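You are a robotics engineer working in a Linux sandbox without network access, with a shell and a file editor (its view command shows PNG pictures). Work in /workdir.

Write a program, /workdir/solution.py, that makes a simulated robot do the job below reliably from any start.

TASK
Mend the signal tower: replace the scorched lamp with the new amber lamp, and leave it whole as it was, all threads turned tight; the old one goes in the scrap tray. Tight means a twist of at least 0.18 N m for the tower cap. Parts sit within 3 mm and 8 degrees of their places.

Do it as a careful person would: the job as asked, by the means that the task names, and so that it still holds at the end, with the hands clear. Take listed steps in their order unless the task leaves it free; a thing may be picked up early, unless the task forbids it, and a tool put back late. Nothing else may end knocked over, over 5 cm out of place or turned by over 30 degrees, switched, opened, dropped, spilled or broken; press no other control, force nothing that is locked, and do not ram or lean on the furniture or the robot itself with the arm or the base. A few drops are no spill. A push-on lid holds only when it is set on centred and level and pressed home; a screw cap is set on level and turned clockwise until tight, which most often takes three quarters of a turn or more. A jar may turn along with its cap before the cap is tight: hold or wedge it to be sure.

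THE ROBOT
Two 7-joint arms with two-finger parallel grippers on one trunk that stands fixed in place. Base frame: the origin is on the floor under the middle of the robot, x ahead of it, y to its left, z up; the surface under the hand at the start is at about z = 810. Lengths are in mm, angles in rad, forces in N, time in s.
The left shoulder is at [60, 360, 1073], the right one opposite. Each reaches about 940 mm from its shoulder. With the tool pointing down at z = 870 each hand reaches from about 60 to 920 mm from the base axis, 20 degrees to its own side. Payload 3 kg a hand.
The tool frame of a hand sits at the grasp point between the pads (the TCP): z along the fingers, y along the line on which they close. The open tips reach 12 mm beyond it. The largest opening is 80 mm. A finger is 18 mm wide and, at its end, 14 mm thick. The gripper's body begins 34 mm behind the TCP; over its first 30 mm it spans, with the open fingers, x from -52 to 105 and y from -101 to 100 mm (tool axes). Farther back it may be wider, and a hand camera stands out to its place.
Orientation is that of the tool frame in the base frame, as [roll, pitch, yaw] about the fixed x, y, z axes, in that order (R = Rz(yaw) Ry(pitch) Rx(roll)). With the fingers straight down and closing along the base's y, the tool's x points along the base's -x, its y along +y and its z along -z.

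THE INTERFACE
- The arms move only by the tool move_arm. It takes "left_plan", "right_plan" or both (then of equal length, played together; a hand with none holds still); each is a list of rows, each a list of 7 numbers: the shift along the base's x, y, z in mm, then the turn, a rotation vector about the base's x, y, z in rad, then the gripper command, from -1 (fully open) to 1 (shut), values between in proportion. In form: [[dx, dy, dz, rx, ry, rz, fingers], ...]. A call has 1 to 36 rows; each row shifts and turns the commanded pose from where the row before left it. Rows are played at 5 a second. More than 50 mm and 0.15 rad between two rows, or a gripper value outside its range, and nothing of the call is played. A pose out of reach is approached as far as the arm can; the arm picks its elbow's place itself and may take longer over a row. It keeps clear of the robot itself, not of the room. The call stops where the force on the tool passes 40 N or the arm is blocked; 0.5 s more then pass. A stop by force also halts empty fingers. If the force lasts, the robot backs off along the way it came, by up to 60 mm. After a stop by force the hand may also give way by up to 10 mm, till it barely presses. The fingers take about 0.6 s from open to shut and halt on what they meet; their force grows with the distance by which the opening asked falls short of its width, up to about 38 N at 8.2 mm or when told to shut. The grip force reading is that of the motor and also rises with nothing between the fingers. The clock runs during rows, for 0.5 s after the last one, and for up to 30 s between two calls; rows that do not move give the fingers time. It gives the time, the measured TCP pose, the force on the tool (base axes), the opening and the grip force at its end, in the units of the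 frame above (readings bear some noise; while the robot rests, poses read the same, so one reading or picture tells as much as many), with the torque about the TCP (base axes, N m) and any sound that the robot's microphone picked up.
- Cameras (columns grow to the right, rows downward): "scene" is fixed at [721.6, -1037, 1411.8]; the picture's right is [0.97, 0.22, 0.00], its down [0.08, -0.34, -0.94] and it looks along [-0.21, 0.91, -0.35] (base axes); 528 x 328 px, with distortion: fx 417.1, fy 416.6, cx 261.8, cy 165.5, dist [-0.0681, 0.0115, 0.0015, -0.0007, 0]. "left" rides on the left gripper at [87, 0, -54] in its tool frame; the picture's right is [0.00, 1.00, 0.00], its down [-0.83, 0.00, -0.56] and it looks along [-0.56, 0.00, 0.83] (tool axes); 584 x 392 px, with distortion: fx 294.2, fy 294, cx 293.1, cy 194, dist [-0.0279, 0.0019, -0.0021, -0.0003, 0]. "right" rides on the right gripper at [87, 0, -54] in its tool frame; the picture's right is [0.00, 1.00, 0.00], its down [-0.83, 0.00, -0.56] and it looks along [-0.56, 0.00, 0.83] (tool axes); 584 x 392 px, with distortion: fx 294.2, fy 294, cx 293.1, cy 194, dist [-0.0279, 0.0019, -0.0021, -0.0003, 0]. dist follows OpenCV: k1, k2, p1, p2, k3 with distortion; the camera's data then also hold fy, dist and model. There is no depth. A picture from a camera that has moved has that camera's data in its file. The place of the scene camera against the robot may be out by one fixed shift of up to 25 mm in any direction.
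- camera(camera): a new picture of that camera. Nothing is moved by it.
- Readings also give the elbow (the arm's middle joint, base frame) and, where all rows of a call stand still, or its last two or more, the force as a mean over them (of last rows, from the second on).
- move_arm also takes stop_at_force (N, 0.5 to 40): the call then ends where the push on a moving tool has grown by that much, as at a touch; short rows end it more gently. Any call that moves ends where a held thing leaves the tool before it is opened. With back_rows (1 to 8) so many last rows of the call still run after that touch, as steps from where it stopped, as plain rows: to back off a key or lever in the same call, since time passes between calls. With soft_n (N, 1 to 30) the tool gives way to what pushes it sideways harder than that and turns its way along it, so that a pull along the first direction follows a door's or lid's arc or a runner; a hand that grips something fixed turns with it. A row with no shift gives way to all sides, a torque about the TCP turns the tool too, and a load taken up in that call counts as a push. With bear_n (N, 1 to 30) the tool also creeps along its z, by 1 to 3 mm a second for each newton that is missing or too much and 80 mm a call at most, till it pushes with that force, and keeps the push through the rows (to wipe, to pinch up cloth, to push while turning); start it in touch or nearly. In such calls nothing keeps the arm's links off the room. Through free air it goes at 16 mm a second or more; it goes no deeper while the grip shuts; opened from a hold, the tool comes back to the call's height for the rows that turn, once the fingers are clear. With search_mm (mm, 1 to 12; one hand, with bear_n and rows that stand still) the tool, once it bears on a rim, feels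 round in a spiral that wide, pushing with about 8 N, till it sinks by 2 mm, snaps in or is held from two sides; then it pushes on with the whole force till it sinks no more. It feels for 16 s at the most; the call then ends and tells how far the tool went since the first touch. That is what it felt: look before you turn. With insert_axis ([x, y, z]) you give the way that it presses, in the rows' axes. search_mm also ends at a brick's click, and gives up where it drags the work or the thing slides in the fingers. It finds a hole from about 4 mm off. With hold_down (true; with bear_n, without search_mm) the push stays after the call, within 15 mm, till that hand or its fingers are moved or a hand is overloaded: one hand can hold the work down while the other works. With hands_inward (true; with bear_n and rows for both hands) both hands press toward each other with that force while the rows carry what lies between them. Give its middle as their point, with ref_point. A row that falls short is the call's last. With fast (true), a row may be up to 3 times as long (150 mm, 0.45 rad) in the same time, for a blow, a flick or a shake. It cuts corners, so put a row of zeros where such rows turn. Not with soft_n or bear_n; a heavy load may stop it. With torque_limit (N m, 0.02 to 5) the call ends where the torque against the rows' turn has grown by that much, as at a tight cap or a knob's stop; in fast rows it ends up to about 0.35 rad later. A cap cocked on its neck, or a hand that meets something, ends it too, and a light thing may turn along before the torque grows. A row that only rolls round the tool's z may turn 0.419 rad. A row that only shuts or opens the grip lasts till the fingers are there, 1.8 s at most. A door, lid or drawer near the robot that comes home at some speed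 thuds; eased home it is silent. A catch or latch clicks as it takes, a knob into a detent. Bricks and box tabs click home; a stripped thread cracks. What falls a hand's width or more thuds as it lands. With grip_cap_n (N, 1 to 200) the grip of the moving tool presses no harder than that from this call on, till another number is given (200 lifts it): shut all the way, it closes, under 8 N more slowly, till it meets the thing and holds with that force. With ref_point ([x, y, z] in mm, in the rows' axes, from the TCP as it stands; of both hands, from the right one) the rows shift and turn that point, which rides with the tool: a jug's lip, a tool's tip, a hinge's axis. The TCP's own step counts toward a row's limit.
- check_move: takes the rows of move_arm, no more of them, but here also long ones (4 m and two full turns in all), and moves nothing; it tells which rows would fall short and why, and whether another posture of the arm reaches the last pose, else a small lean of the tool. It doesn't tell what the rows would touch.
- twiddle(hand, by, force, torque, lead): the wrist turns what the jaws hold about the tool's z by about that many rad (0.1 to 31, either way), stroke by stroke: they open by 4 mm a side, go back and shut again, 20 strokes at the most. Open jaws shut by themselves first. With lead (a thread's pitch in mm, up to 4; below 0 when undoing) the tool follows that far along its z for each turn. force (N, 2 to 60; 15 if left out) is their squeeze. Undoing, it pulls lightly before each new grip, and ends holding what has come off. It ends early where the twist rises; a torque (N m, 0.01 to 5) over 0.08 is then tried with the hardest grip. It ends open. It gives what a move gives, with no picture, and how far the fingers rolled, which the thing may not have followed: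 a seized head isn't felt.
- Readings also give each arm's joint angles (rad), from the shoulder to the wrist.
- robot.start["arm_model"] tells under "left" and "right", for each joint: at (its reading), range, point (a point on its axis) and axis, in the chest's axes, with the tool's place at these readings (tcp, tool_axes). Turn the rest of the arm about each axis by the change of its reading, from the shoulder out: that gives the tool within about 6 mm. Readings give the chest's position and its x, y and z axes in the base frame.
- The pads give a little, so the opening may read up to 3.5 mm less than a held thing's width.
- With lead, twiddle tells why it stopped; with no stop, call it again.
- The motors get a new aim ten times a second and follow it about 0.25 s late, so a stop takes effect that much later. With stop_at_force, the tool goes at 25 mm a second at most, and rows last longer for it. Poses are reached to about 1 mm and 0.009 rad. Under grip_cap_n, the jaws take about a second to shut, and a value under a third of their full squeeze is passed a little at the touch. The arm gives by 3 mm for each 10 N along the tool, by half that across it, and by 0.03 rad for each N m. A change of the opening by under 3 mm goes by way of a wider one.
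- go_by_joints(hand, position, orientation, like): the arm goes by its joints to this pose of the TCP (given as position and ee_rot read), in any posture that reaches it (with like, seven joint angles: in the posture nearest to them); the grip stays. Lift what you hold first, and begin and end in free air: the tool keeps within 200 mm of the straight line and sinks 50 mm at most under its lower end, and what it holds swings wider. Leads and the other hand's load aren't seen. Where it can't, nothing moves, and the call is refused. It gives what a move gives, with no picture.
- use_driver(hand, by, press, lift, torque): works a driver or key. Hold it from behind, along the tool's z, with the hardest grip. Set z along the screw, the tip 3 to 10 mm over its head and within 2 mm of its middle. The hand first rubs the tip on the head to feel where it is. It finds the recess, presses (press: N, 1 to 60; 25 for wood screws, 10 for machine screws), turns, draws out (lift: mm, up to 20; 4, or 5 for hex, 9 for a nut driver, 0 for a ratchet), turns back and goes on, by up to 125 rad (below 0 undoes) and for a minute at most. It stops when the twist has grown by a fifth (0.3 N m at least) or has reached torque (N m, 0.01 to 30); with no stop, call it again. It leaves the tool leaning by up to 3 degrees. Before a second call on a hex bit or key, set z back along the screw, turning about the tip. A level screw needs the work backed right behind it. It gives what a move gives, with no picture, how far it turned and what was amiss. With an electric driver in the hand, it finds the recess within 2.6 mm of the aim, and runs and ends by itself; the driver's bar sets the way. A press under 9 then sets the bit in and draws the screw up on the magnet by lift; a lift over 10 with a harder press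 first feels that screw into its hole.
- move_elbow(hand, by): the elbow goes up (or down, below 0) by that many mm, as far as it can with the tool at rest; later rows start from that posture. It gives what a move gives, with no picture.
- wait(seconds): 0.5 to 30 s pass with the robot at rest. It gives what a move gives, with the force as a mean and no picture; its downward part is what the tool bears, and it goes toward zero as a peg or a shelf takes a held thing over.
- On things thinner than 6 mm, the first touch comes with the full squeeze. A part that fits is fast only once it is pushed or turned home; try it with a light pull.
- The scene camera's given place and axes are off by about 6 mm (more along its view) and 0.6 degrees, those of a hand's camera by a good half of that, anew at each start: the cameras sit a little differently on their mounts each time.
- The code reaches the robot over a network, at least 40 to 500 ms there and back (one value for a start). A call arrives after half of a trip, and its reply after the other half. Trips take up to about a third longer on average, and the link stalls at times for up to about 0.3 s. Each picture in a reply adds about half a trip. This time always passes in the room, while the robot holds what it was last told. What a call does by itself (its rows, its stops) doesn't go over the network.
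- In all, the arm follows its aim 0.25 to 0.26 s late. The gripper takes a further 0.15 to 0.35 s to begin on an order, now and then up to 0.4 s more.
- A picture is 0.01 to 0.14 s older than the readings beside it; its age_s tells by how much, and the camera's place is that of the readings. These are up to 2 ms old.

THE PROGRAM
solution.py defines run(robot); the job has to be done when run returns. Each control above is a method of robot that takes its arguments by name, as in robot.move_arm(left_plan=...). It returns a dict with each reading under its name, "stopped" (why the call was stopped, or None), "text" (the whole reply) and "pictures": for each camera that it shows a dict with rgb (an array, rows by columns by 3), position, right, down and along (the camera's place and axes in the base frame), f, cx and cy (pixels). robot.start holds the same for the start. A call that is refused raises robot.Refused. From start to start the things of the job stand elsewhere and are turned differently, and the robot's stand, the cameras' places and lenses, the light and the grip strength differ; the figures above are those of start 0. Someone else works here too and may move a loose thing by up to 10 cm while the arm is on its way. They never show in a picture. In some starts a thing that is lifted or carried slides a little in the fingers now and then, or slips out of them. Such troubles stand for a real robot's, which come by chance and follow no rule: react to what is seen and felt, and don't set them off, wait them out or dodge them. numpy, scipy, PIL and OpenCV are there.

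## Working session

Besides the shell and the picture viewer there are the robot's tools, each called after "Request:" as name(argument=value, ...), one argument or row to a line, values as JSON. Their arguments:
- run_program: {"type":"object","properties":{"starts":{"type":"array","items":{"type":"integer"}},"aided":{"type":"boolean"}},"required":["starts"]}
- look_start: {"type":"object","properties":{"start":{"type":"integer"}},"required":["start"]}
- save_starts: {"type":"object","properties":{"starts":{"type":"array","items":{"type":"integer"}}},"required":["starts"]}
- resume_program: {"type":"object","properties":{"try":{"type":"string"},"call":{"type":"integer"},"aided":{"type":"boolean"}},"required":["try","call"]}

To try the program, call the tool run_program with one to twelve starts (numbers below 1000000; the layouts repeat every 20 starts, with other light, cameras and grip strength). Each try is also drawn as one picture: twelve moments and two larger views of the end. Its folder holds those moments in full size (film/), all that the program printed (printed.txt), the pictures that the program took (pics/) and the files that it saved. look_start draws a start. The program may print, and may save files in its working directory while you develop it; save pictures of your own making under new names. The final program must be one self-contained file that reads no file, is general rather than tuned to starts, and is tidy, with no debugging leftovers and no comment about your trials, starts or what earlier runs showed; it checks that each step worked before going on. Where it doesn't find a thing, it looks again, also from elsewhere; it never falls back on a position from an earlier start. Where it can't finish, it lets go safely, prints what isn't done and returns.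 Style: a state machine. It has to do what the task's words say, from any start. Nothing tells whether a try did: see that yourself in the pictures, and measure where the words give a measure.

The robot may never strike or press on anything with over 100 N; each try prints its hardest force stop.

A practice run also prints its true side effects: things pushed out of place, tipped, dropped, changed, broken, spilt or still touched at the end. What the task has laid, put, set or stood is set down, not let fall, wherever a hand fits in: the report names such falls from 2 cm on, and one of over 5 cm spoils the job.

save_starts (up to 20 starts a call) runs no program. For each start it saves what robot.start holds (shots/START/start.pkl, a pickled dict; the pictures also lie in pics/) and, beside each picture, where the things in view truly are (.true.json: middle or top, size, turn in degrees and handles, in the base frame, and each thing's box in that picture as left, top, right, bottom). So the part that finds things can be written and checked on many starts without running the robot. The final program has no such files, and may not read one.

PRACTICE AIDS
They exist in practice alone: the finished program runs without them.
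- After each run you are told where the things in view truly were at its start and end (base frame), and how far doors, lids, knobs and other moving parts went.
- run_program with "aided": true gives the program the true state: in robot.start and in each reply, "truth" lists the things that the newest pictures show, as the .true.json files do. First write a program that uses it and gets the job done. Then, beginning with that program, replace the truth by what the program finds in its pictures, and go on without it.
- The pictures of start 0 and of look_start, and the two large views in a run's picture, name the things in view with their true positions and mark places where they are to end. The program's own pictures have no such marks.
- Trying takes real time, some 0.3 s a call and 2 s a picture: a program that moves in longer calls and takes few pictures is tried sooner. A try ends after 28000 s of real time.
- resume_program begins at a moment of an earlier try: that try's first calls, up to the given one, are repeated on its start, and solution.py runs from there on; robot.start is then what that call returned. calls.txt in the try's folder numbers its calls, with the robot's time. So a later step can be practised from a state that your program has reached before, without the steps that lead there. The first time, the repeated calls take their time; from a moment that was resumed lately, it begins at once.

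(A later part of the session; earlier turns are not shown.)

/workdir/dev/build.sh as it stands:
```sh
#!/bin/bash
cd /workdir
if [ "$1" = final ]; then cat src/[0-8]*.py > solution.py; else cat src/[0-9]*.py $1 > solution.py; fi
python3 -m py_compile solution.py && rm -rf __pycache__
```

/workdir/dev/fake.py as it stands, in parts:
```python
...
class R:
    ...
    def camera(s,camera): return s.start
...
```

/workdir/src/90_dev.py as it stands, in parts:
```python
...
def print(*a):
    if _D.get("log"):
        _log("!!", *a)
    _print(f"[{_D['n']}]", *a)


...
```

View /workdir/runs/027_start52/film.png

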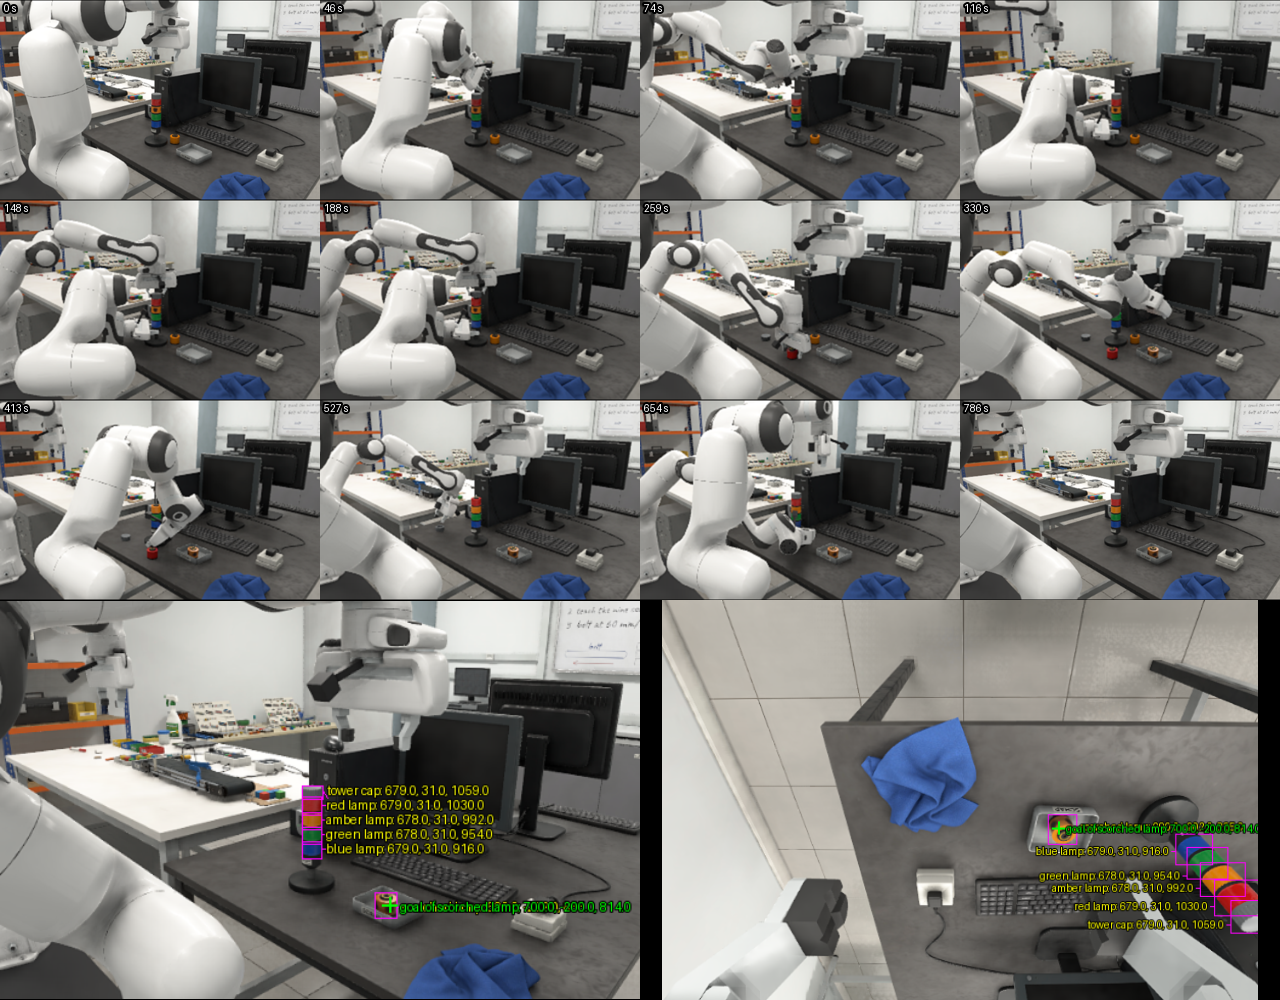

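Request:
run_program(
  starts=[119,115,101,102,106,103,116,104,108,111,113,117],
  aided=false,
)

```text
start 119: the program ran to its end; ended at 645 s after 263 calls; force stops 0; side effects: none; picture: runs/028_start119/film.png
truly, at the start (base frame, mm): blue lamp middle [680.0, -70.0, 916.0], turned -90.0 degrees; green lamp middle [680.0, -70.0, 954.0], turned -90.0 degrees; amber lamp middle [709.0, 50.0, 831.0], turned 38.0 degrees; red lamp middle [680.0, -70.0, 1030.0], turned -90.0 degrees; tower cap middle [680.0, -70.0, 1059.0], turned -90.0 degrees; scorched lamp middle [680.0, -70.0, 992.0], turned -90.0 degrees; scrap tray top [700.0, -300.0, 814.0], turned -93.0 degrees; near computer button middle [858.0, 58.0, 1048.0], slid to -0.0 (shut 0.0, open 2.0); near mouse middle [918.0, 87.0, 1137.0], turned -128.0 degrees; scrap tray middle [700.0, -300.0, 825.0], turned -93.0 degrees
truly, at the end (base frame, mm): blue lamp middle [678.0, -69.0, 916.0], turned -88.0 degrees; green lamp middle [678.0, -69.0, 954.0], turned -88.0 degrees; amber lamp middle [678.0, -69.0, 992.0], turned 20.0 degrees; red lamp middle [678.0, -69.0, 1030.0], turned -114.0 degrees; tower cap middle [678.0, -70.0, 1059.0], turned 81.0 degrees; scorched lamp middle [699.0, -303.0, 835.0], turned -142.0 degrees; scrap tray top [700.0, -300.0, 814.0], turned -93.0 degrees
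truly, parts that move: near computer button slides from 0 (shut) to 2 (open) mm: -0 at the start, -0 to -0 on the way, -0 at the end; stabiliser button slides from 0 (shut) to 2 (open) mm: -0 at the start, -0 to -0 on the way, -0 at the end; near monitor button slides from 0 (shut) to 2 (open) mm: -0 at the start, -0 to -0 on the way, -0 at the end; near mouse wheel turns from 0 (shut) to 360 (open) degrees: 0 at the start, 0 to 0 on the way, 0 at the end
PARK: the right arm was stopped on its way: stopped (right hand): the held thing left the tool; the commanded pose is now the measured one
Mended, with the cap tight at 0.38 N m.

start 115: the program ran to its end; ended at 653 s after 277 calls; force stops 0; side effects: none; picture: runs/028_start115/film.png
truly, at the start (base frame, mm): blue lamp middle [530.0, 30.0, 916.0], turned -90.0 degrees; green lamp middle [530.0, 30.0, 954.0], turned -90.0 degrees; amber lamp middle [479.0, 111.0, 831.0], turned 22.0 degrees; red lamp middle [530.0, 30.0, 1030.0], turned -90.0 degrees; tower cap middle [530.0, 30.0, 1059.0], turned -90.0 degrees; scorched lamp middle [530.0, 30.0, 992.0], turned -90.0 degrees; scrap tray top [550.0, -200.0, 814.0], turned -93.0 degrees; near mouse wheel middle [750.0, 164.0, 1142.0], turned to 0.0 degrees (shut 0.0, open 360.0); near mouse middle [768.0, 187.0, 1137.0], turned -128.0 degrees; near computer button middle [708.0, 158.0, 1048.0], slid to -0.0 (shut 0.0, open 2.0); stabiliser button middle [739.0, 296.0, 879.0], slid to -0.0 (shut 0.0, open 2.0); scrap tray middle [550.0, -200.0, 825.0], turned -93.0 degrees
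truly, at the end (base frame, mm): blue lamp middle [530.0, 29.0, 916.0], turned -90.0 degrees; green lamp middle [530.0, 29.0, 954.0], turned -90.0 degrees; amber lamp middle [530.0, 29.0, 992.0], turned 22.0 degrees; red lamp middle [530.0, 29.0, 1030.0], turned -130.0 degrees; tower cap middle [530.0, 29.0, 1059.0], turned 96.0 degrees; scorched lamp middle [560.0, -206.0, 835.0], turned -60.0 degrees; scrap tray top [550.0, -200.0, 814.0], turned -93.0 degrees
truly, parts that move: near mouse wheel turns from 0 (shut) to 360 (open) degrees: 0 at the start, 0 to 0 on the way, 0 at the end; near computer button slides from 0 (shut) to 2 (open) mm: -0 at the start, -0 to -0 on the way, -0 at the end; stabiliser button slides from 0 (shut) to 2 (open) mm: -0 at the start, -0 to -0 on the way, -0 at the end; near monitor button slides from 0 (shut) to 2 (open) mm: -0 at the start, -0 to -0 on the way, -0 at the end; near monitor turns from 0 (shut) to 15 (open) degrees: -0 at the start, -0 to -0 on the way, -0 at the end
Mended, with the cap tight at 0.36 N m.

start 101: the program ran to its end; ended at 791 s after 339 calls; force stops 0; side effects: st amber is still touched; picture: runs/028_start101/film.png
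truly, at the start (base frame, mm): blue lamp middle [730.0, 30.0, 916.0], turned -90.0 degrees; green lamp middle [730.0, 30.0, 954.0], turned -90.0 degrees; amber lamp middle [790.0, 134.0, 831.0], turned -175.0 degrees; red lamp middle [730.0, 30.0, 1030.0], turned -90.0 degrees; tower cap middle [730.0, 30.0, 1059.0], turned -90.0 degrees; scorched lamp middle [730.0, 30.0, 992.0], turned -90.0 degrees; scrap tray top [750.0, -200.0, 814.0], turned -93.0 degrees; near computer button middle [908.0, 158.0, 1048.0], slid to -0.0 (shut 0.0, open 2.0); near mouse middle [968.0, 187.0, 1137.0], turned -128.0 degrees
truly, at the end (base frame, mm): blue lamp middle [730.0, 30.0, 917.0], turned -90.0 degrees; green lamp middle [730.0, 30.0, 955.0], turned -90.0 degrees; amber lamp middle [742.0, 157.0, 842.0], turned 158.0 degrees; red lamp middle [608.0, -72.0, 831.0], turned -30.0 degrees; tower cap middle [620.0, 152.0, 822.0], turned 61.0 degrees; scorched lamp middle [741.0, -200.0, 835.0], turned -150.0 degrees; scrap tray top [750.0, -200.0, 814.0], turned -93.0 degrees; signal tower base middle [730.0, 30.0, 937.0], turned -90.0 degrees; near computer button middle [908.0, 158.0, 1048.0], slid to -0.0 (shut 0.0, open 2.0); scrap tray middle [750.0, -200.0, 825.0], turned -93.0 degrees; near mouse middle [968.0, 187.0, 1137.0], turned -128.0 degrees; voltage stabiliser middle [1070.0, 298.0, 858.0], turned -90.0 degrees; corner jig middle [964.0, 495.0, 901.0], turned -90.0 degrees; keyboard middle [980.0, -160.0, 823.0], turned -88.0 degrees; near mouse cord middle [1146.0, 108.0, 904.0]; near computer middle [1148.0, 178.0, 964.0], turned -90.0 degrees
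truly, parts that move: near computer button slides from 0 (shut) to 2 (open) mm: -0 at the start, -0 to -0 on the way, -0 at the end; stabiliser button slides from 0 (shut) to 2 (open) mm: -0 at the start, -0 to -0 on the way, -0 at the end; near monitor turns from 0 (shut) to 15 (open) degrees: -0 at the start, -0 to -0 on the way, -0 at the end
THREAD: the new lamp was stopped in the air
THREAD: the new lamp was stopped in the air
PARK: the new lamp met something before it was down
PARK: the new lamp met something before it was down
PARK: the new lamp met something before it was down
PARK: the new lamp met something before it was down
PARK: the new lamp met something before it was down
PARK: the new lamp met something before it was down
PARK: the new lamp met something before it was down
PARK: the new lamp met something before it was down
PARK: the new lamp met something before it was down
PARK: the new lamp met something before it was down
PARK: the new lamp met something before it was down
PARK: the new lamp met something before it was down
PARK: the new lamp met something before it was down
PARK: the new lamp met something before it was down
PARK: the new lamp met something before it was down
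PARK: the new lamp met something before it was down
Not done: the new lamp is not in its place; the red lamp is not in its place; the cap is not in its place; the cap has not been tightened; the work has not passed its last check

start 102: the program ran to its end; ended at 806 s after 313 calls; force stops 0; side effects: none; picture: runs/028_start102/film.png
truly, at the start (base frame, mm): blue lamp middle [730.0, 30.0, 916.0], turned -90.0 degrees; green lamp middle [730.0, 30.0, 954.0], turned -90.0 degrees; amber lamp middle [599.0, 160.0, 831.0], turned 78.0 degrees; red lamp middle [730.0, 30.0, 1030.0], turned -90.0 degrees; tower cap middle [730.0, 30.0, 1059.0], turned -90.0 degrees; scorched lamp middle [730.0, 30.0, 992.0], turned -90.0 degrees; scrap tray top [750.0, -200.0, 814.0], turned -93.0 degrees
truly, at the end (base frame, mm): blue lamp middle [729.0, 32.0, 916.0], turned -92.0 degrees; green lamp middle [729.0, 32.0, 954.0], turned -92.0 degrees; amber lamp middle [729.0, 32.0, 992.0], turned 116.0 degrees; red lamp middle [729.0, 31.0, 1030.0], turned -92.0 degrees; tower cap middle [729.0, 31.0, 1059.0], turned -80.0 degrees; scorched lamp middle [740.0, -200.0, 835.0], turned -153.0 degrees; scrap tray top [750.0, -200.0, 814.0], turned -93.0 degrees
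truly, parts that move: near computer button slides from 0 (shut) to 2 (open) mm: -0 at the start, -0 to -0 on the way, -0 at the end; near mouse wheel turns from 0 (shut) to 360 (open) degrees: 0 at the start, 0 to 0 on the way, 0 at the end; stabiliser button slides from 0 (shut) to 2 (open) mm: -0 at the start, -0 to -0 on the way, -0 at the end
PARK: the left arm was stopped on its way: stopped (left hand): the held thing left the tool; the commanded pose is now the measured one
Mended, with the cap tight at 0.33 N m.

start 106: the program ran to its end; ended at 764 s after 297 calls; force stops 0; side effects: none; picture: runs/028_start106/film.png
truly, at the start (base frame, mm): blue lamp middle [730.0, 30.0, 916.0], turned -90.0 degrees; green lamp middle [730.0, 30.0, 954.0], turned -90.0 degrees; amber lamp middle [807.0, 89.0, 831.0], turned 66.0 degrees; red lamp middle [730.0, 30.0, 1030.0], turned -90.0 degrees; tower cap middle [730.0, 30.0, 1059.0], turned -90.0 degrees; scorched lamp middle [730.0, 30.0, 992.0], turned -90.0 degrees; scrap tray top [750.0, -200.0, 814.0], turned -93.0 degrees
truly, at the end (base frame, mm): blue lamp middle [730.0, 32.0, 916.0], turned -91.0 degrees; green lamp middle [730.0, 32.0, 954.0], turned -91.0 degrees; amber lamp middle [731.0, 31.0, 992.0], turned 86.0 degrees; red lamp middle [731.0, 31.0, 1030.0], turned -42.0 degrees; tower cap middle [730.0, 31.0, 1059.0], turned 37.0 degrees; scorched lamp middle [741.0, -199.0, 835.0], turned -151.0 degrees; scrap tray top [750.0, -200.0, 814.0], turned -93.0 degrees
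truly, parts that move: near computer button slides from 0 (shut) to 2 (open) mm: -0 at the start, -0 to -0 on the way, -0 at the end; stabiliser button slides from 0 (shut) to 2 (open) mm: -0 at the start, -0 to -0 on the way, -0 at the end; near monitor turns from 0 (shut) to 15 (open) degrees: -0 at the start, -0 to -0 on the way, -0 at the end
Mended, with the cap tight at 0.32 N m.

start 103: the program ran to its end; ended at 674 s after 270 calls; force stops 0; side effects: none; picture: runs/028_start103/film.png
truly, at the start (base frame, mm): blue lamp middle [630.0, 130.0, 916.0], turned -90.0 degrees; green lamp middle [630.0, 130.0, 954.0], turned -90.0 degrees; amber lamp middle [539.0, 103.0, 831.0], turned -102.0 degrees; red lamp middle [630.0, 130.0, 1030.0], turned -90.0 degrees; tower cap middle [630.0, 130.0, 1059.0], turned -90.0 degrees; scorched lamp middle [630.0, 130.0, 992.0], turned -90.0 degrees; scrap tray top [650.0, -100.0, 814.0], turned -93.0 degrees; near computer button middle [808.0, 258.0, 1048.0], slid to -0.0 (shut 0.0, open 2.0); near mouse wheel middle [850.0, 264.0, 1142.0], turned to 0.0 degrees (shut 0.0, open 360.0); near mouse middle [868.0, 287.0, 1137.0], turned -128.0 degrees
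truly, at the end (base frame, mm): blue lamp middle [631.0, 130.0, 916.0], turned -93.0 degrees; green lamp middle [631.0, 130.0, 954.0], turned -93.0 degrees; amber lamp middle [631.0, 131.0, 992.0], turned -43.0 degrees; red lamp middle [631.0, 130.0, 1030.0], turned -73.0 degrees; tower cap middle [630.0, 131.0, 1059.0], turned 115.0 degrees; scorched lamp middle [641.0, -99.0, 835.0], turned 27.0 degrees; scrap tray top [650.0, -100.0, 814.0], turned -93.0 degrees
truly, parts that move: near computer button slides from 0 (shut) to 2 (open) mm: -0 at the start, -0 to -0 on the way, -0 at the end; near mouse wheel turns from 0 (shut) to 360 (open) degrees: 0 at the start, 0 to 0 on the way, 0 at the end; stabiliser button slides from 0 (shut) to 2 (open) mm: -0 at the start, -0 to -0 on the way, -0 at the end
Mended, with the cap tight at 0.33 N m.

start 116: the program ran to its end; ended at 678 s after 285 calls; force stops 0; side effects: none; picture: runs/028_start116/film.png
truly, at the start (base frame, mm): blue lamp middle [680.0, 80.0, 916.0], turned -90.0 degrees; green lamp middle [680.0, 80.0, 954.0], turned -90.0 degrees; amber lamp middle [633.0, 211.0, 831.0], turned 100.0 degrees; red lamp middle [680.0, 80.0, 1030.0], turned -90.0 degrees; tower cap middle [680.0, 80.0, 1059.0], turned -90.0 degrees; scorched lamp middle [680.0, 80.0, 992.0], turned -90.0 degrees; scrap tray top [700.0, -150.0, 814.0], turned -93.0 degrees; near computer button middle [858.0, 208.0, 1048.0], slid to -0.0 (shut 0.0, open 2.0); near mouse middle [918.0, 237.0, 1137.0], turned -128.0 degrees
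truly, at the end (base frame, mm): blue lamp middle [676.0, 84.0, 916.0], turned -93.0 degrees; green lamp middle [677.0, 84.0, 954.0], turned -93.0 degrees; amber lamp middle [677.0, 84.0, 992.0], turned 109.0 degrees; red lamp middle [676.0, 83.0, 1030.0], turned -93.0 degrees; tower cap middle [676.0, 83.0, 1059.0], turned 70.0 degrees; scorched lamp middle [690.0, -150.0, 835.0], turned 16.0 degrees; scrap tray top [700.0, -150.0, 814.0], turned -93.0 degrees
truly, parts that move: near computer button slides from 0 (shut) to 2 (open) mm: -0 at the start, -0 to -0 on the way, -0 at the end; stabiliser button slides from 0 (shut) to 2 (open) mm: -0 at the start, -0 to -0 on the way, -0 at the end; near monitor turns from 0 (shut) to 15 (open) degrees: -0 at the start, -0 to -0 on the way, -0 at the end
Mended, with the cap tight at 0.31 N m.

start 104: the program ran to its end; ended at 726 s after 288 calls; force stops 0; side effects: none; picture: runs/028_start104/film.png
truly, at the start (base frame, mm): blue lamp middle [680.0, -20.0, 916.0], turned -90.0 degrees; green lamp middle [680.0, -20.0, 954.0], turned -90.0 degrees; amber lamp middle [716.0, 70.0, 831.0], turned 153.0 degrees; red lamp middle [680.0, -20.0, 1030.0], turned -90.0 degrees; tower cap middle [680.0, -20.0, 1059.0], turned -90.0 degrees; scorched lamp middle [680.0, -20.0, 992.0], turned -90.0 degrees; scrap tray top [700.0, -250.0, 814.0], turned -93.0 degrees; near mouse wheel middle [900.0, 114.0, 1142.0], turned to 0.0 degrees (shut 0.0, open 360.0); near computer button middle [858.0, 108.0, 1048.0], slid to -0.0 (shut 0.0, open 2.0); near mouse middle [918.0, 137.0, 1137.0], turned -128.0 degrees
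truly, at the end (base frame, mm): blue lamp middle [680.0, -20.0, 916.0], turned -89.0 degrees; green lamp middle [680.0, -20.0, 954.0], turned -89.0 degrees; amber lamp middle [680.0, -20.0, 992.0], turned 134.0 degrees; red lamp middle [680.0, -20.0, 1030.0], turned -89.0 degrees; tower cap middle [680.0, -20.0, 1059.0], turned 68.0 degrees; scorched lamp middle [690.0, -253.0, 835.0], turned -1.0 degrees; scrap tray top [700.0, -250.0, 814.0], turned -93.0 degrees
truly, parts that move: near mouse wheel turns from 0 (shut) to 360 (open) degrees: 0 at the start, 0 to 0 on the way, 0 at the end; near computer button slides from 0 (shut) to 2 (open) mm: -0 at the start, -0 to -0 on the way, -0 at the end; stabiliser button slides from 0 (shut) to 2 (open) mm: -0 at the start, -0 to -0 on the way, -0 at the end; near monitor turns from 0 (shut) to 15 (open) degrees: -0 at the start, -0 to -0 on the way, -0 at the end
Mended, with the cap tight at 0.39 N m.

start 108: the program ran to its end; ended at 748 s after 319 calls; force stops 0; side effects: none; picture: runs/028_start108/film.png
truly, at the start (base frame, mm): blue lamp middle [630.0, -20.0, 916.0], turned -90.0 degrees; green lamp middle [630.0, -20.0, 954.0], turned -90.0 degrees; amber lamp middle [661.0, 159.0, 831.0], turned 48.0 degrees; red lamp middle [630.0, -20.0, 1030.0], turned -90.0 degrees; tower cap middle [630.0, -20.0, 1059.0], turned -90.0 degrees; scorched lamp middle [630.0, -20.0, 992.0], turned -90.0 degrees; scrap tray top [650.0, -250.0, 814.0], turned -93.0 degrees; near mouse wheel middle [850.0, 114.0, 1142.0], turned to 0.0 degrees (shut 0.0, open 360.0); near computer button middle [808.0, 108.0, 1048.0], slid to -0.0 (shut 0.0, open 2.0); near mouse middle [868.0, 137.0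, 1137.0], turned -128.0 degrees; scrap tray middle [650.0, -250.0, 825.0], turned -93.0 degrees
truly, at the end (base frame, mm): blue lamp middle [630.0, -21.0, 916.0], turned -92.0 degrees; green lamp middle [630.0, -21.0, 954.0], turned -92.0 degrees; amber lamp middle [630.0, -21.0, 992.0], turned -4.0 degrees; red lamp middle [629.0, -21.0, 1030.0], turned -82.0 degrees; tower cap middle [630.0, -20.0, 1059.0], turned 55.0 degrees; scorched lamp middle [641.0, -253.0, 835.0], turned 6.0 degrees; scrap tray top [650.0, -250.0, 814.0], turned -93.0 degrees
truly, parts that move: near mouse wheel turns from 0 (shut) to 360 (open) degrees: 0 at the start, 0 to 0 on the way, 0 at the end; near computer button slides from 0 (shut) to 2 (open) mm: -0 at the start, -0 to -0 on the way, -0 at the end; stabiliser button slides from 0 (shut) to 2 (open) mm: -0 at the start, -0 to -0 on the way, -0 at the end; near monitor turns from 0 (shut) to 15 (open) degrees: -0 at the start, -0 to -0 on the way, -0 at the end
UNSCREW: the cap didn't come up with the hand
TAKE: the cap didn't come up with the hand
TAKE: the cap didn't come up with the hand
Mended, with the cap tight at 0.38 N m.

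start 111: the program ran to its end; ended at 614 s after 273 calls; force stops 0; side effects: none; picture: runs/028_start111/film.png
truly, at the start (base frame, mm): blue lamp middle [630.0, -20.0, 916.0], turned -90.0 degrees; green lamp middle [630.0, -20.0, 954.0], turned -90.0 degrees; amber lamp middle [611.0, 80.0, 831.0], turned -126.0 degrees; red lamp middle [630.0, -20.0, 1030.0], turned -90.0 degrees; tower cap middle [630.0, -20.0, 1059.0], turned -90.0 degrees; scorched lamp middle [630.0, -20.0, 992.0], turned -90.0 degrees; scrap tray top [650.0, -250.0, 814.0], turned -93.0 degrees; near computer button middle [808.0, 108.0, 1048.0], slid to -0.0 (shut 0.0, open 2.0); near mouse middle [868.0, 137.0, 1137.0], turned -128.0 degrees; stabiliser button middle [839.0, 246.0, 879.0], slid to -0.0 (shut 0.0, open 2.0)
truly, at the end (base frame, mm): blue lamp middle [630.0, -21.0, 916.0], turned -89.0 degrees; green lamp middle [630.0, -21.0, 954.0], turned -89.0 degrees; amber lamp middle [630.0, -21.0, 992.0], turned -147.0 degrees; red lamp middle [630.0, -20.0, 1030.0], turned -99.0 degrees; tower cap middle [630.0, -21.0, 1059.0], turned 67.0 degrees; scorched lamp middle [642.0, -253.0, 835.0], turned -169.0 degrees; scrap tray top [650.0, -250.0, 814.0], turned -93.0 degrees
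truly, parts that move: near computer button slides from 0 (shut) to 2 (open) mm: -0 at the start, -0 to -0 on the way, -0 at the end; stabiliser button slides from 0 (shut) to 2 (open) mm: -0 at the start, -0 to -0 on the way, -0 at the end; near monitor turns from 0 (shut) to 15 (open) degrees: -0 at the start, -0 to -0 on the way, -0 at the end
Mended, with the cap tight at 0.33 N m.

start 113: the program ran to its end; ended at 658 s after 271 calls; force stops 0; side effects: none; picture: runs/028_start113/film.png
truly, at the start (base frame, mm): blue lamp middle [580.0, 130.0, 916.0], turned -90.0 degrees; green lamp middle [580.0, 130.0, 954.0], turned -90.0 degrees; amber lamp middle [628.0, 329.0, 831.0], turned 91.0 degrees; red lamp middle [580.0, 130.0, 1030.0], turned -90.0 degrees; tower cap middle [580.0, 130.0, 1059.0], turned -90.0 degrees; scorched lamp middle [580.0, 130.0, 992.0], turned -90.0 degrees; scrap tray top [600.0, -100.0, 814.0], turned -93.0 degrees; near mouse wheel middle [800.0, 264.0, 1142.0], turned to 0.0 degrees (shut 0.0, open 360.0); near mouse middle [818.0, 287.0, 1137.0], turned -128.0 degrees; near computer button middle [758.0, 258.0, 1048.0], slid to -0.0 (shut 0.0, open 2.0); scrap tray middle [600.0, -100.0, 825.0], turned -93.0 degrees
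truly, at the end (base frame, mm): blue lamp middle [579.0, 131.0, 916.0], turned -92.0 degrees; green lamp middle [579.0, 131.0, 954.0], turned -92.0 degrees; amber lamp middle [579.0, 131.0, 992.0], turned 141.0 degrees; red lamp middle [578.0, 131.0, 1030.0], turned -73.0 degrees; tower cap middle [579.0, 131.0, 1059.0], turned 65.0 degrees; scorched lamp middle [590.0, -100.0, 835.0], turned 174.0 degrees; scrap tray top [600.0, -100.0, 814.0], turned -93.0 degrees
truly, parts that move: near mouse wheel turns from 0 (shut) to 360 (open) degrees: 0 at the start, 0 to 0 on the way, 0 at the end; near computer button slides from 0 (shut) to 2 (open) mm: -0 at the start, -0 to -0 on the way, -0 at the end; stabiliser button slides from 0 (shut) to 2 (open) mm: -0 at the start, -0 to -0 on the way, -0 at the end; near monitor turns from 0 (shut) to 15 (open) degrees: -0 at the start, -0 to -0 on the way, -0 at the end
Mended, with the cap tight at 0.37 N m.

start 117: the program ran to its end; ended at 680 s after 280 calls; force stops 0; side effects: none; picture: runs/028_start117/film.png
truly, at the start (base frame, mm): blue lamp middle [630.0, 80.0, 916.0], turned -90.0 degrees; green lamp middle [630.0, 80.0, 954.0], turned -90.0 degrees; amber lamp middle [512.0, 185.0, 831.0], turned -108.0 degrees; red lamp middle [630.0, 80.0, 1030.0], turned -90.0 degrees; tower cap middle [630.0, 80.0, 1059.0], turned -90.0 degrees; scorched lamp middle [630.0, 80.0, 992.0], turned -90.0 degrees; scrap tray top [650.0, -150.0, 814.0], turned -93.0 degrees; near mouse wheel middle [850.0, 214.0, 1142.0], turned to 0.0 degrees (shut 0.0, open 360.0); near mouse middle [868.0, 237.0, 1137.0], turned -128.0 degrees; near computer button middle [808.0, 208.0, 1048.0],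 slid to -0.0 (shut 0.0, open 2.0)
truly, at the end (base frame, mm): blue lamp middle [629.0, 80.0, 916.0], turned -89.0 degrees; green lamp middle [629.0, 80.0, 954.0], turned -89.0 degrees; amber lamp middle [629.0, 80.0, 992.0], turned -96.0 degrees; red lamp middle [629.0, 80.0, 1030.0], turned -130.0 degrees; tower cap middle [629.0, 80.0, 1059.0], turned 104.0 degrees; scorched lamp middle [638.0, -152.0, 835.0], turned 19.0 degrees; scrap tray top [650.0, -150.0, 814.0], turned -93.0 degrees
truly, parts that move: near mouse wheel turns from 0 (shut) to 360 (open) degrees: 0 at the start, 0 to 0 on the way, 0 at the end; near computer button slides from 0 (shut) to 2 (open) mm: -0 at the start, -0 to -0 on the way, -0 at the end; stabiliser button slides from 0 (shut) to 2 (open) mm: -0 at the start, -0 to -0 on the way, -0 at the end; near monitor button slides from 0 (shut) to 2 (open) mm: -0 at the start, -0 to -0 on the way, -0 at the end
Mended, with the cap tight at 0.33 N m.
```

View /workdir/runs/028_start101/film.png

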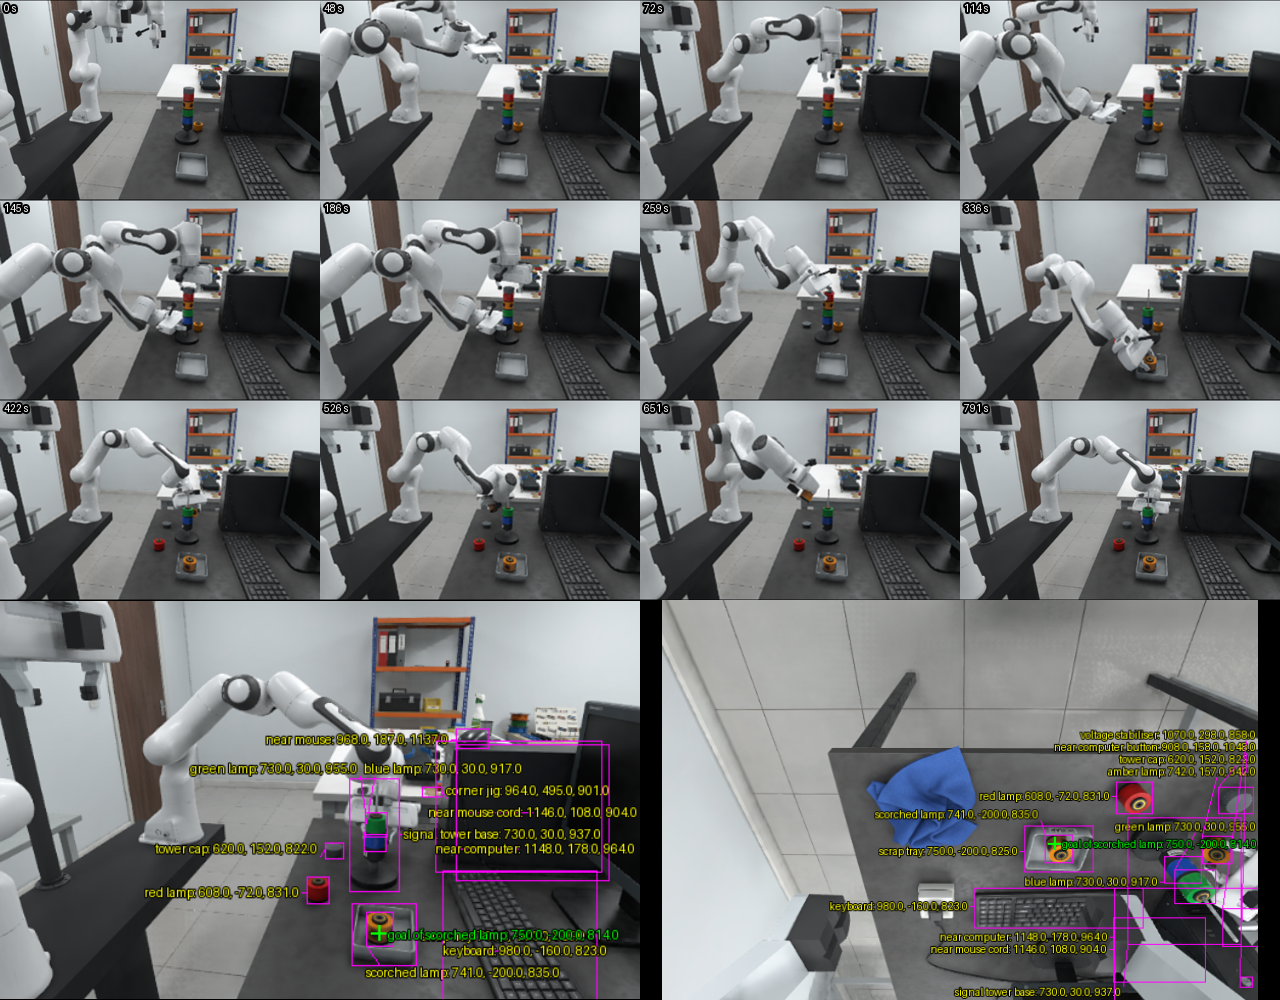

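```bash
cd /workdir; ls runs/028_start101/pics | tr '\n' ' '; grep -n camera runs/028_start101/calls.txt | awk '{printf "%s@%s ", $1,$2}'; echo; sed -n 1,5p runs/028_start101/calls.txt; sed -n 135,200p runs/028_start101/calls.txt | tr '\n' ';'
```

```text
000_left.json 000_left.png 000_right.json 000_right.png 000_scene.json 000_scene.png 002_scene.json 002_scene.png 007_right.json 007_right.png 016_right.json 016_right.png 020_right.json 020_right.png 028_left.json 028_left.png 033_left.json 033_left.png 040_left.json 040_left.png 049_right.json 049_right.png 058_left.json 058_left.png 110_left.json 110_left.png 117_left.json 117_left.png 124_left.json 124_left.png 134_left.json 134_left.png 141_left.json 141_left.png 145_left.json 145_left.png 155_left.json 155_left.png 158_left.json 158_left.png 166_left.json 166_left.png 175_left.json 175_left.png 183_left.json 183_left.png 186_left.json 186_left.png 192_left.json 192_left.png 196_left.json 196_left.png 199_left.json 199_left.png 205_left.json 205_left.png 209_left.json 209_left.png 215_left.json 215_left.png 220_left.json 220_left.png 227_left.json 227_left.png 232_left.json 232_left.png 239_left.json 239_left.png 244_left.json 244_left.png 252_left.json 252_left.png 257_left.json 257_left.png 264_left.json 264_left.png 268_left.json 268_left.png 276_left.json 276_left.png 281_left.json 281_left.png 289_left.json 289_left.png 295_left.json 295_left.png 302_left.json 302_left.png 308_left.json 308_left.png 315_left.json 315_left.png 321_left.json 321_left.png 331_left.json 331_left.png 335_left.json 335_left.png 343_left.json 343_left.png 348_left.json 348_left.png 356_left.json 356_left.png 362_left.json 362_left.png 372_left.json 372_left.png 380_left.json 380_left.png 2:2@1.6 6:6@37.6 13:13@50.1 16:16@55.0 22:22@67.5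 26:26@76.1 31:31@85.0 38:38@117.0 45:45@132.7 89:89@218.4 95:95@231.2 101:101@252.6 110:110@271.6 116:116@285.6 119:119@300.6 128:128@323.5 131:131@328.1 138:138@342.7 146:146@365.4 153:153@378.8 156:156@383.5 162:162@393.2 165:165@400.7 168:168@405.4 174:174@415.0 177:177@423.5 183:183@435.6 187:187@448.4 194:194@462.6 198:198@473.8 205:205@487.8 209:209@498.6 217:217@515.5 221:221@527.1 228:228@540.9 232:232@552.5 239:239@567.1 244:244@579.9 251:251@594.7 257:257@612.3 263:263@624.6 269:269@640.9 275:275@652.5 281:281@668.9 290:290@687.2 294:294@698.4 302:302@714.7 306:306@725.1 314:314@740.4 320:320@753.5 329:329@768.1 337:337@784.8 
1 1.4 s wait
2 1.6 s camera
3 33.5 s go_by_joints
4 36.2 s go_by_joints
5 37.4 s wait
135 340.0 s move_arm;136 341.3 s move_arm;137 342.5 s wait;138 342.7 s camera;139 352.8 s go_by_joints;140 355.0 s go_by_joints;141 358.1 s go_by_joints;142 360.3 s go_by_joints;143 362.6 s go_by_joints;144 364.0 s go_by_joints;145 365.2 s wait;146 365.4 s camera;147 366.9 s move_arm;148 370.0 s move_arm;149 371.8 s move_arm;150 374.9 s move_arm;151 377.4 s go_by_joints;152 378.6 s wait;153 378.8 s camera;154 382.1 s go_by_joints;155 383.3 s wait;156 383.5 s camera;157 387.3 s move_arm;158 388.8 s move_arm;159 390.4 s go_by_joints;160 391.8 s go_by_joints;161 393.0 s wait;162 393.2 s camera;163 399.4 s go_by_joints;164 400.6 s wait;165 400.7 s camera;166 404.1 s go_by_joints;167 405.3 s wait;168 405.4 s camera;169 408.9 s move_arm;170 410.4 s move_arm;171 412.0 s go_by_joints;172 413.6 s go_by_joints;173 414.8 s wait;174 415.0 s camera;175 422.1 s go_by_joints;176 423.3 s wait;177 423.5 s camera;178 427.0 s move_arm;179 429.9 s move_arm;180 432.4 s move_arm;181 434.2 s go_by_joints;182 435.4 s wait;183 435.6 s camera;184 443.8 s go_by_joints;185 447.0 s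 go_by_joints;186 448.2 s wait;187 448.4 s camera;188 451.7 s move_arm;189 454.6 s move_arm;190 457.1 s move_arm;191 459.3 s go_by_joints;192 461.2 s go_by_joints;193 462.4 s wait;194 462.6 s camera;195 470.2 s go_by_joints;196 472.4 s go_by_joints;197 473.6 s wait;198 473.8 s camera;199 477.0 s move_arm;200 479.8 s move_arm;
```

```bash
cd /workdir; python3 - <<'E'
from PIL import Image, ImageDraw
import numpy as np
ims=[]
for n in (175,183,186,192,199,209):
    im=Image.open(f'runs/028_start101/pics/{n:03d}_left.png').convert('RGB'); ImageDraw.Draw(im).text((4,4),str(n),fill=(255,255,0)); ims.append(np.array(im))
Image.fromarray(np.vstack([np.hstack(ims[:3]),np.hstack(ims[3:])])).save('dev/o.png')
E
cat runs/028_start101/pics/186_left.json; ls runs/028_start101
```

```text
{"position": [726.8, 9.6, 1212.5], "right": [-0.9853, 0.1711, 0.0003], "down": [0.1671, 0.9631, -0.211], "along": [-0.0365, -0.2079, -0.9775], "f": 294.2, "cx": 293.1, "cy": 194.0, "fy": 294.0, "dist": [-0.0279, 0.0019, -0.0021, -0.0003, 0], "model": "radial", "age_s": 0.025}calls.txt
film
film.png
pics
printed.txt
solution.py
```

View /workdir/dev/o.png

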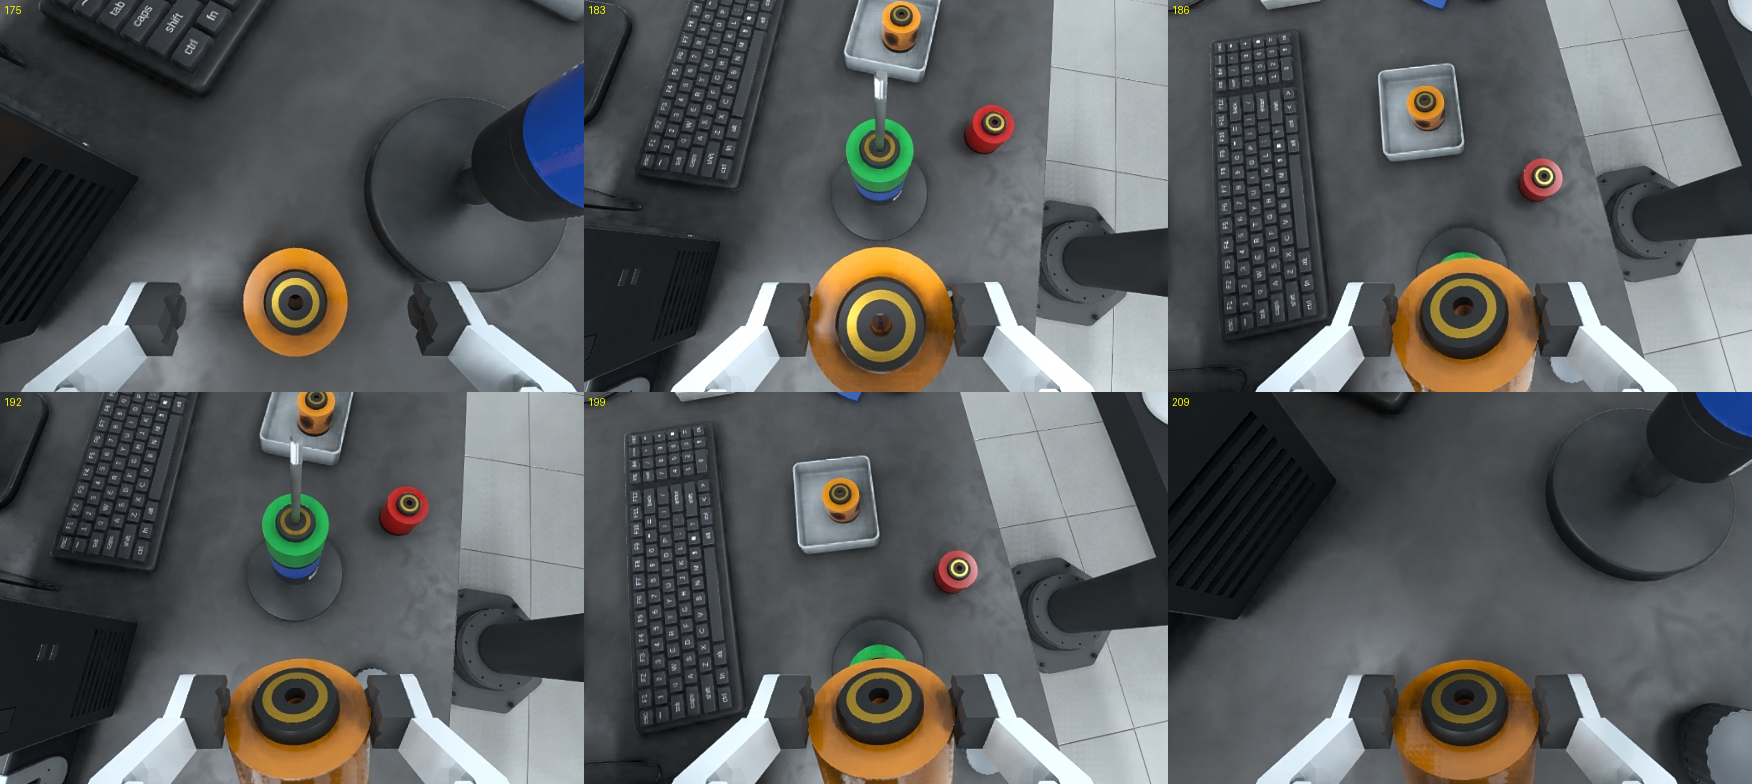

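```bash
cd /workdir; dev/build.sh; grep -h " grip " runs/02[2-7]_start*/log.txt | sed 's/.*err/err/' | awk '{print}' | grep -o "tilt [0-9.]*/[0-9]* held:[0-9.]*" | awk '{split($2,a,"/"); d=a[1]-a[2]; if (d<0) d=-d; if (d>2.5) print}' | tr '\n' ';'; grep -h " grip " runs/02[2-7]_start*/log.txt | wc -l
```

```text
207
```

Request:
run_program(
  starts=[101,108],
  aided=true,
)

```text
start 101: the program ran to its end; ended at 663 s after 275 calls; force stops 0; side effects: none; picture: runs/029_start101/film.png
truly, at the start (base frame, mm): blue lamp middle [730.0, 30.0, 916.0], turned -90.0 degrees; green lamp middle [730.0, 30.0, 954.0], turned -90.0 degrees; amber lamp middle [790.0, 134.0, 831.0], turned -175.0 degrees; red lamp middle [730.0, 30.0, 1030.0], turned -90.0 degrees; tower cap middle [730.0, 30.0, 1059.0], turned -90.0 degrees; scorched lamp middle [730.0, 30.0, 992.0], turned -90.0 degrees; scrap tray top [750.0, -200.0, 814.0], turned -93.0 degrees; near computer button middle [908.0, 158.0, 1048.0], slid to -0.0 (shut 0.0, open 2.0); near mouse middle [968.0, 187.0, 1137.0], turned -128.0 degrees
truly, at the end (base frame, mm): blue lamp middle [729.0, 30.0, 916.0], turned -93.0 degrees; green lamp middle [729.0, 30.0, 954.0], turned -93.0 degrees; amber lamp middle [729.0, 30.0, 992.0], turned 146.0 degrees; red lamp middle [730.0, 30.0, 1030.0], turned -43.0 degrees; tower cap middle [729.0, 30.0, 1059.0], turned 12.0 degrees; scorched lamp middle [740.0, -199.0, 835.0], turned -149.0 degrees; scrap tray top [750.0, -200.0, 814.0], turned -93.0 degrees
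truly, parts that move: near computer button slides from 0 (shut) to 2 (open) mm: -0 at the start, -0 to -0 on the way, -0 at the end; stabiliser button slides from 0 (shut) to 2 (open) mm: -0 at the start, -0 to -0 on the way, -0 at the end; near monitor turns from 0 (shut) to 15 (open) degrees: -0 at the start, -0 to -0 on the way, -0 at the end
[275] Mended, with the cap tight at 0.35 N m.
[275] END mended True troubles 0 t real 1273

start 108: the program ran to its end; ended at 669 s after 279 calls; force stops 0; side effects: none; picture: runs/029_start108/film.png
truly, at the start (base frame, mm): blue lamp middle [630.0, -20.0, 916.0], turned -90.0 degrees; green lamp middle [630.0, -20.0, 954.0], turned -90.0 degrees; amber lamp middle [661.0, 159.0, 831.0], turned 48.0 degrees; red lamp middle [630.0, -20.0, 1030.0], turned -90.0 degrees; tower cap middle [630.0, -20.0, 1059.0], turned -90.0 degrees; scorched lamp middle [630.0, -20.0, 992.0], turned -90.0 degrees; scrap tray top [650.0, -250.0, 814.0], turned -93.0 degrees; near mouse wheel middle [850.0, 114.0, 1142.0], turned to 0.0 degrees (shut 0.0, open 360.0); near computer button middle [808.0, 108.0, 1048.0], slid to -0.0 (shut 0.0, open 2.0); near mouse middle [868.0, 137.0, 1137.0], turned -128.0 degrees; scrap tray middle [650.0, -250.0, 825.0], turned -93.0 degrees
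truly, at the end (base frame, mm): blue lamp middle [630.0, -21.0, 916.0], turned -89.0 degrees; green lamp middle [630.0, -21.0, 954.0], turned -89.0 degrees; amber lamp middle [630.0, -21.0, 992.0], turned -2.0 degrees; red lamp middle [630.0, -21.0, 1030.0], turned -78.0 degrees; tower cap middle [630.0, -21.0, 1059.0], turned 41.0 degrees; scorched lamp middle [640.0, -254.0, 835.0], turned 11.0 degrees; scrap tray top [650.0, -250.0, 814.0], turned -93.0 degrees
truly, parts that move: near mouse wheel turns from 0 (shut) to 360 (open) degrees: 0 at the start, 0 to 0 on the way, 0 at the end; near computer button slides from 0 (shut) to 2 (open) mm: -0 at the start, -0 to -0 on the way, -0 at the end; stabiliser button slides from 0 (shut) to 2 (open) mm: -0 at the start, -0 to -0 on the way, -0 at the end; near monitor turns from 0 (shut) to 15 (open) degrees: -0 at the start, -0 to -0 on the way, -0 at the end
[279] Mended, with the cap tight at 0.34 N m.
[279] END mended True troubles 0 t real 1347
```

```bash
cd /workdir; cat > solution.py <<'E'
import numpy as np
from scipy.spatial.transform import Rotation
np.set_printoptions(precision=2, suppress=True, linewidth=200)
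def run(robot):
    s = robot.start
    print(s["text"][:900])
    for h in ("left",):
        r = robot.camera(camera=h)
        p = np.array(s[h + "_position"]); R = Rotation.from_euler("xyz", s[h + "_ee_rot"]).as_matrix()
        for t in r.get("truth") or []:
            if t["name"] in ("amber lamp", "tower cap") and "centre" in t:
                print(t, "in tool", (np.array(t["centre"]) - p) @ R, "tool tilt", np.degrees(np.arctan2(R[2, 0], -R[2, 2])))
E
```

```text
(no output)
```

Request:
resume_program(
  try="028_start101",
  call=152,
  aided=true,
)

```text
start 101: the program ran to its end; ended at 380 s after 1 calls; force stops 0; side effects: st amber is still touched; picture: runs/030_start101/film.png
truly, at the start (base frame, mm): blue lamp middle [730.0, 30.0, 916.0], turned -90.0 degrees; green lamp middle [730.0, 30.0, 954.0], turned -90.0 degrees; amber lamp middle [790.0, 134.0, 831.0], turned -175.0 degrees; red lamp middle [730.0, 30.0, 1030.0], turned -90.0 degrees; tower cap middle [730.0, 30.0, 1059.0], turned -90.0 degrees; scorched lamp middle [730.0, 30.0, 992.0], turned -90.0 degrees; scrap tray top [750.0, -200.0, 814.0], turned -93.0 degrees; near computer button middle [908.0, 158.0, 1048.0], slid to -0.0 (shut 0.0, open 2.0); near mouse middle [968.0, 187.0, 1137.0], turned -128.0 degrees
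truly, at the end (base frame, mm): blue lamp middle [730.0, 30.0, 917.0], turned -89.0 degrees; green lamp middle [730.0, 30.0, 955.0], turned -89.0 degrees; amber lamp middle [713.0, 127.0, 1054.0], turned 167.0 degrees; red lamp middle [609.0, -72.0, 831.0], turned -29.0 degrees; tower cap middle [620.0, 152.0, 822.0], turned 61.0 degrees; scorched lamp middle [741.0, -200.0, 835.0], turned -150.0 degrees; scrap tray top [750.0, -200.0, 814.0], turned -93.0 degrees; near computer button middle [908.0, 158.0, 1048.0], slid to -0.0 (shut 0.0, open 2.0); signal tower base middle [730.0, 30.0, 937.0], turned -89.0 degrees; near mouse middle [968.0, 187.0, 1137.0], turned -128.0 degrees; stabiliser button middle [939.0, 296.0, 879.0], slid to -0.0 (shut 0.0, open 2.0); scrap tray middle [750.0, -200.0, 825.0], turned -93.0 degrees; near computer middle [1148.0, 178.0, 964.0], turned -90.0 degrees
truly, parts that move: near computer button slides from 0 (shut) to 2 (open) mm: -0 at the start, -0 to -0 on the way, -0 at the end; stabiliser button slides from 0 (shut) to 2 (open) mm: -0 at the start, -0 to -0 on the way, -0 at the end; near monitor turns from 0 (shut) to 15 (open) degrees: -0 at the start, -0 to -0 on the way, -0 at the end
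t: 379.4
left_position: [712.6, 127.5, 1078.4]
left_ee_rot: [-3.138, -0.811, -1.4]
left_contact_force: [-0.3, 0.0, -0.3]
left_mean force: [-0.1, -0.03, -0.37]
left_moment: [0.01, -0.02, 0.0]
left_width: 48.3
left_finger_force: 30.4
left_joint angles: [-0.003, 0.328, 0.234, 1.766, 0.887, 0.922, 1.436]
left_elbow: [239.3, 343.8, 1346.4]
right_position: [359.6, -413.8, 1272.9]
right_ee_rot: [-3.142, 0.0, -3.14]
right_contact_force: [0.6, -1.2, 0.6]
right_mean force: [0.0, 0.12, 0.06]
right_moment: [-0.01, -0.02, -0.04]
right_width: 79.5
right_finger_force: 0.1
right_joint angles: [-0.04, -0.763, -0.082, 2.227, -0.056, 1.674, -0.108]
right_elbow: [-97.2, -361.4, 1355.3]
chest position: [-0.0, -0.0, 1073.1]
chest axes: [[1.0, 0.0, 0.0], [0.0, 1.0, 0.0], [0.0, 0.0, 1.0]]
{'name': 'amber lamp', 'centre': [713.0, 127.0, 1054.0], 'size': [50.0, 50.0, 43.0], 'yaw': 167.0, 'tilt': 0, 'foot_top_z': [1032.0, 1076.0]} in tool [-17.3   -0.25  17.21] tool tilt 46.46706182461259
{'name': 'tower cap', 'centre': [620.0, 152.0, 822.0], 'size': [50.0, 50.0, 24.0], 'yaw': 61.0, 'tilt': 0, 'foot_top_z': [810.0, 834.0]} in tool [-213.35   87.62  147.37] tool tilt 46.46706182461259
```

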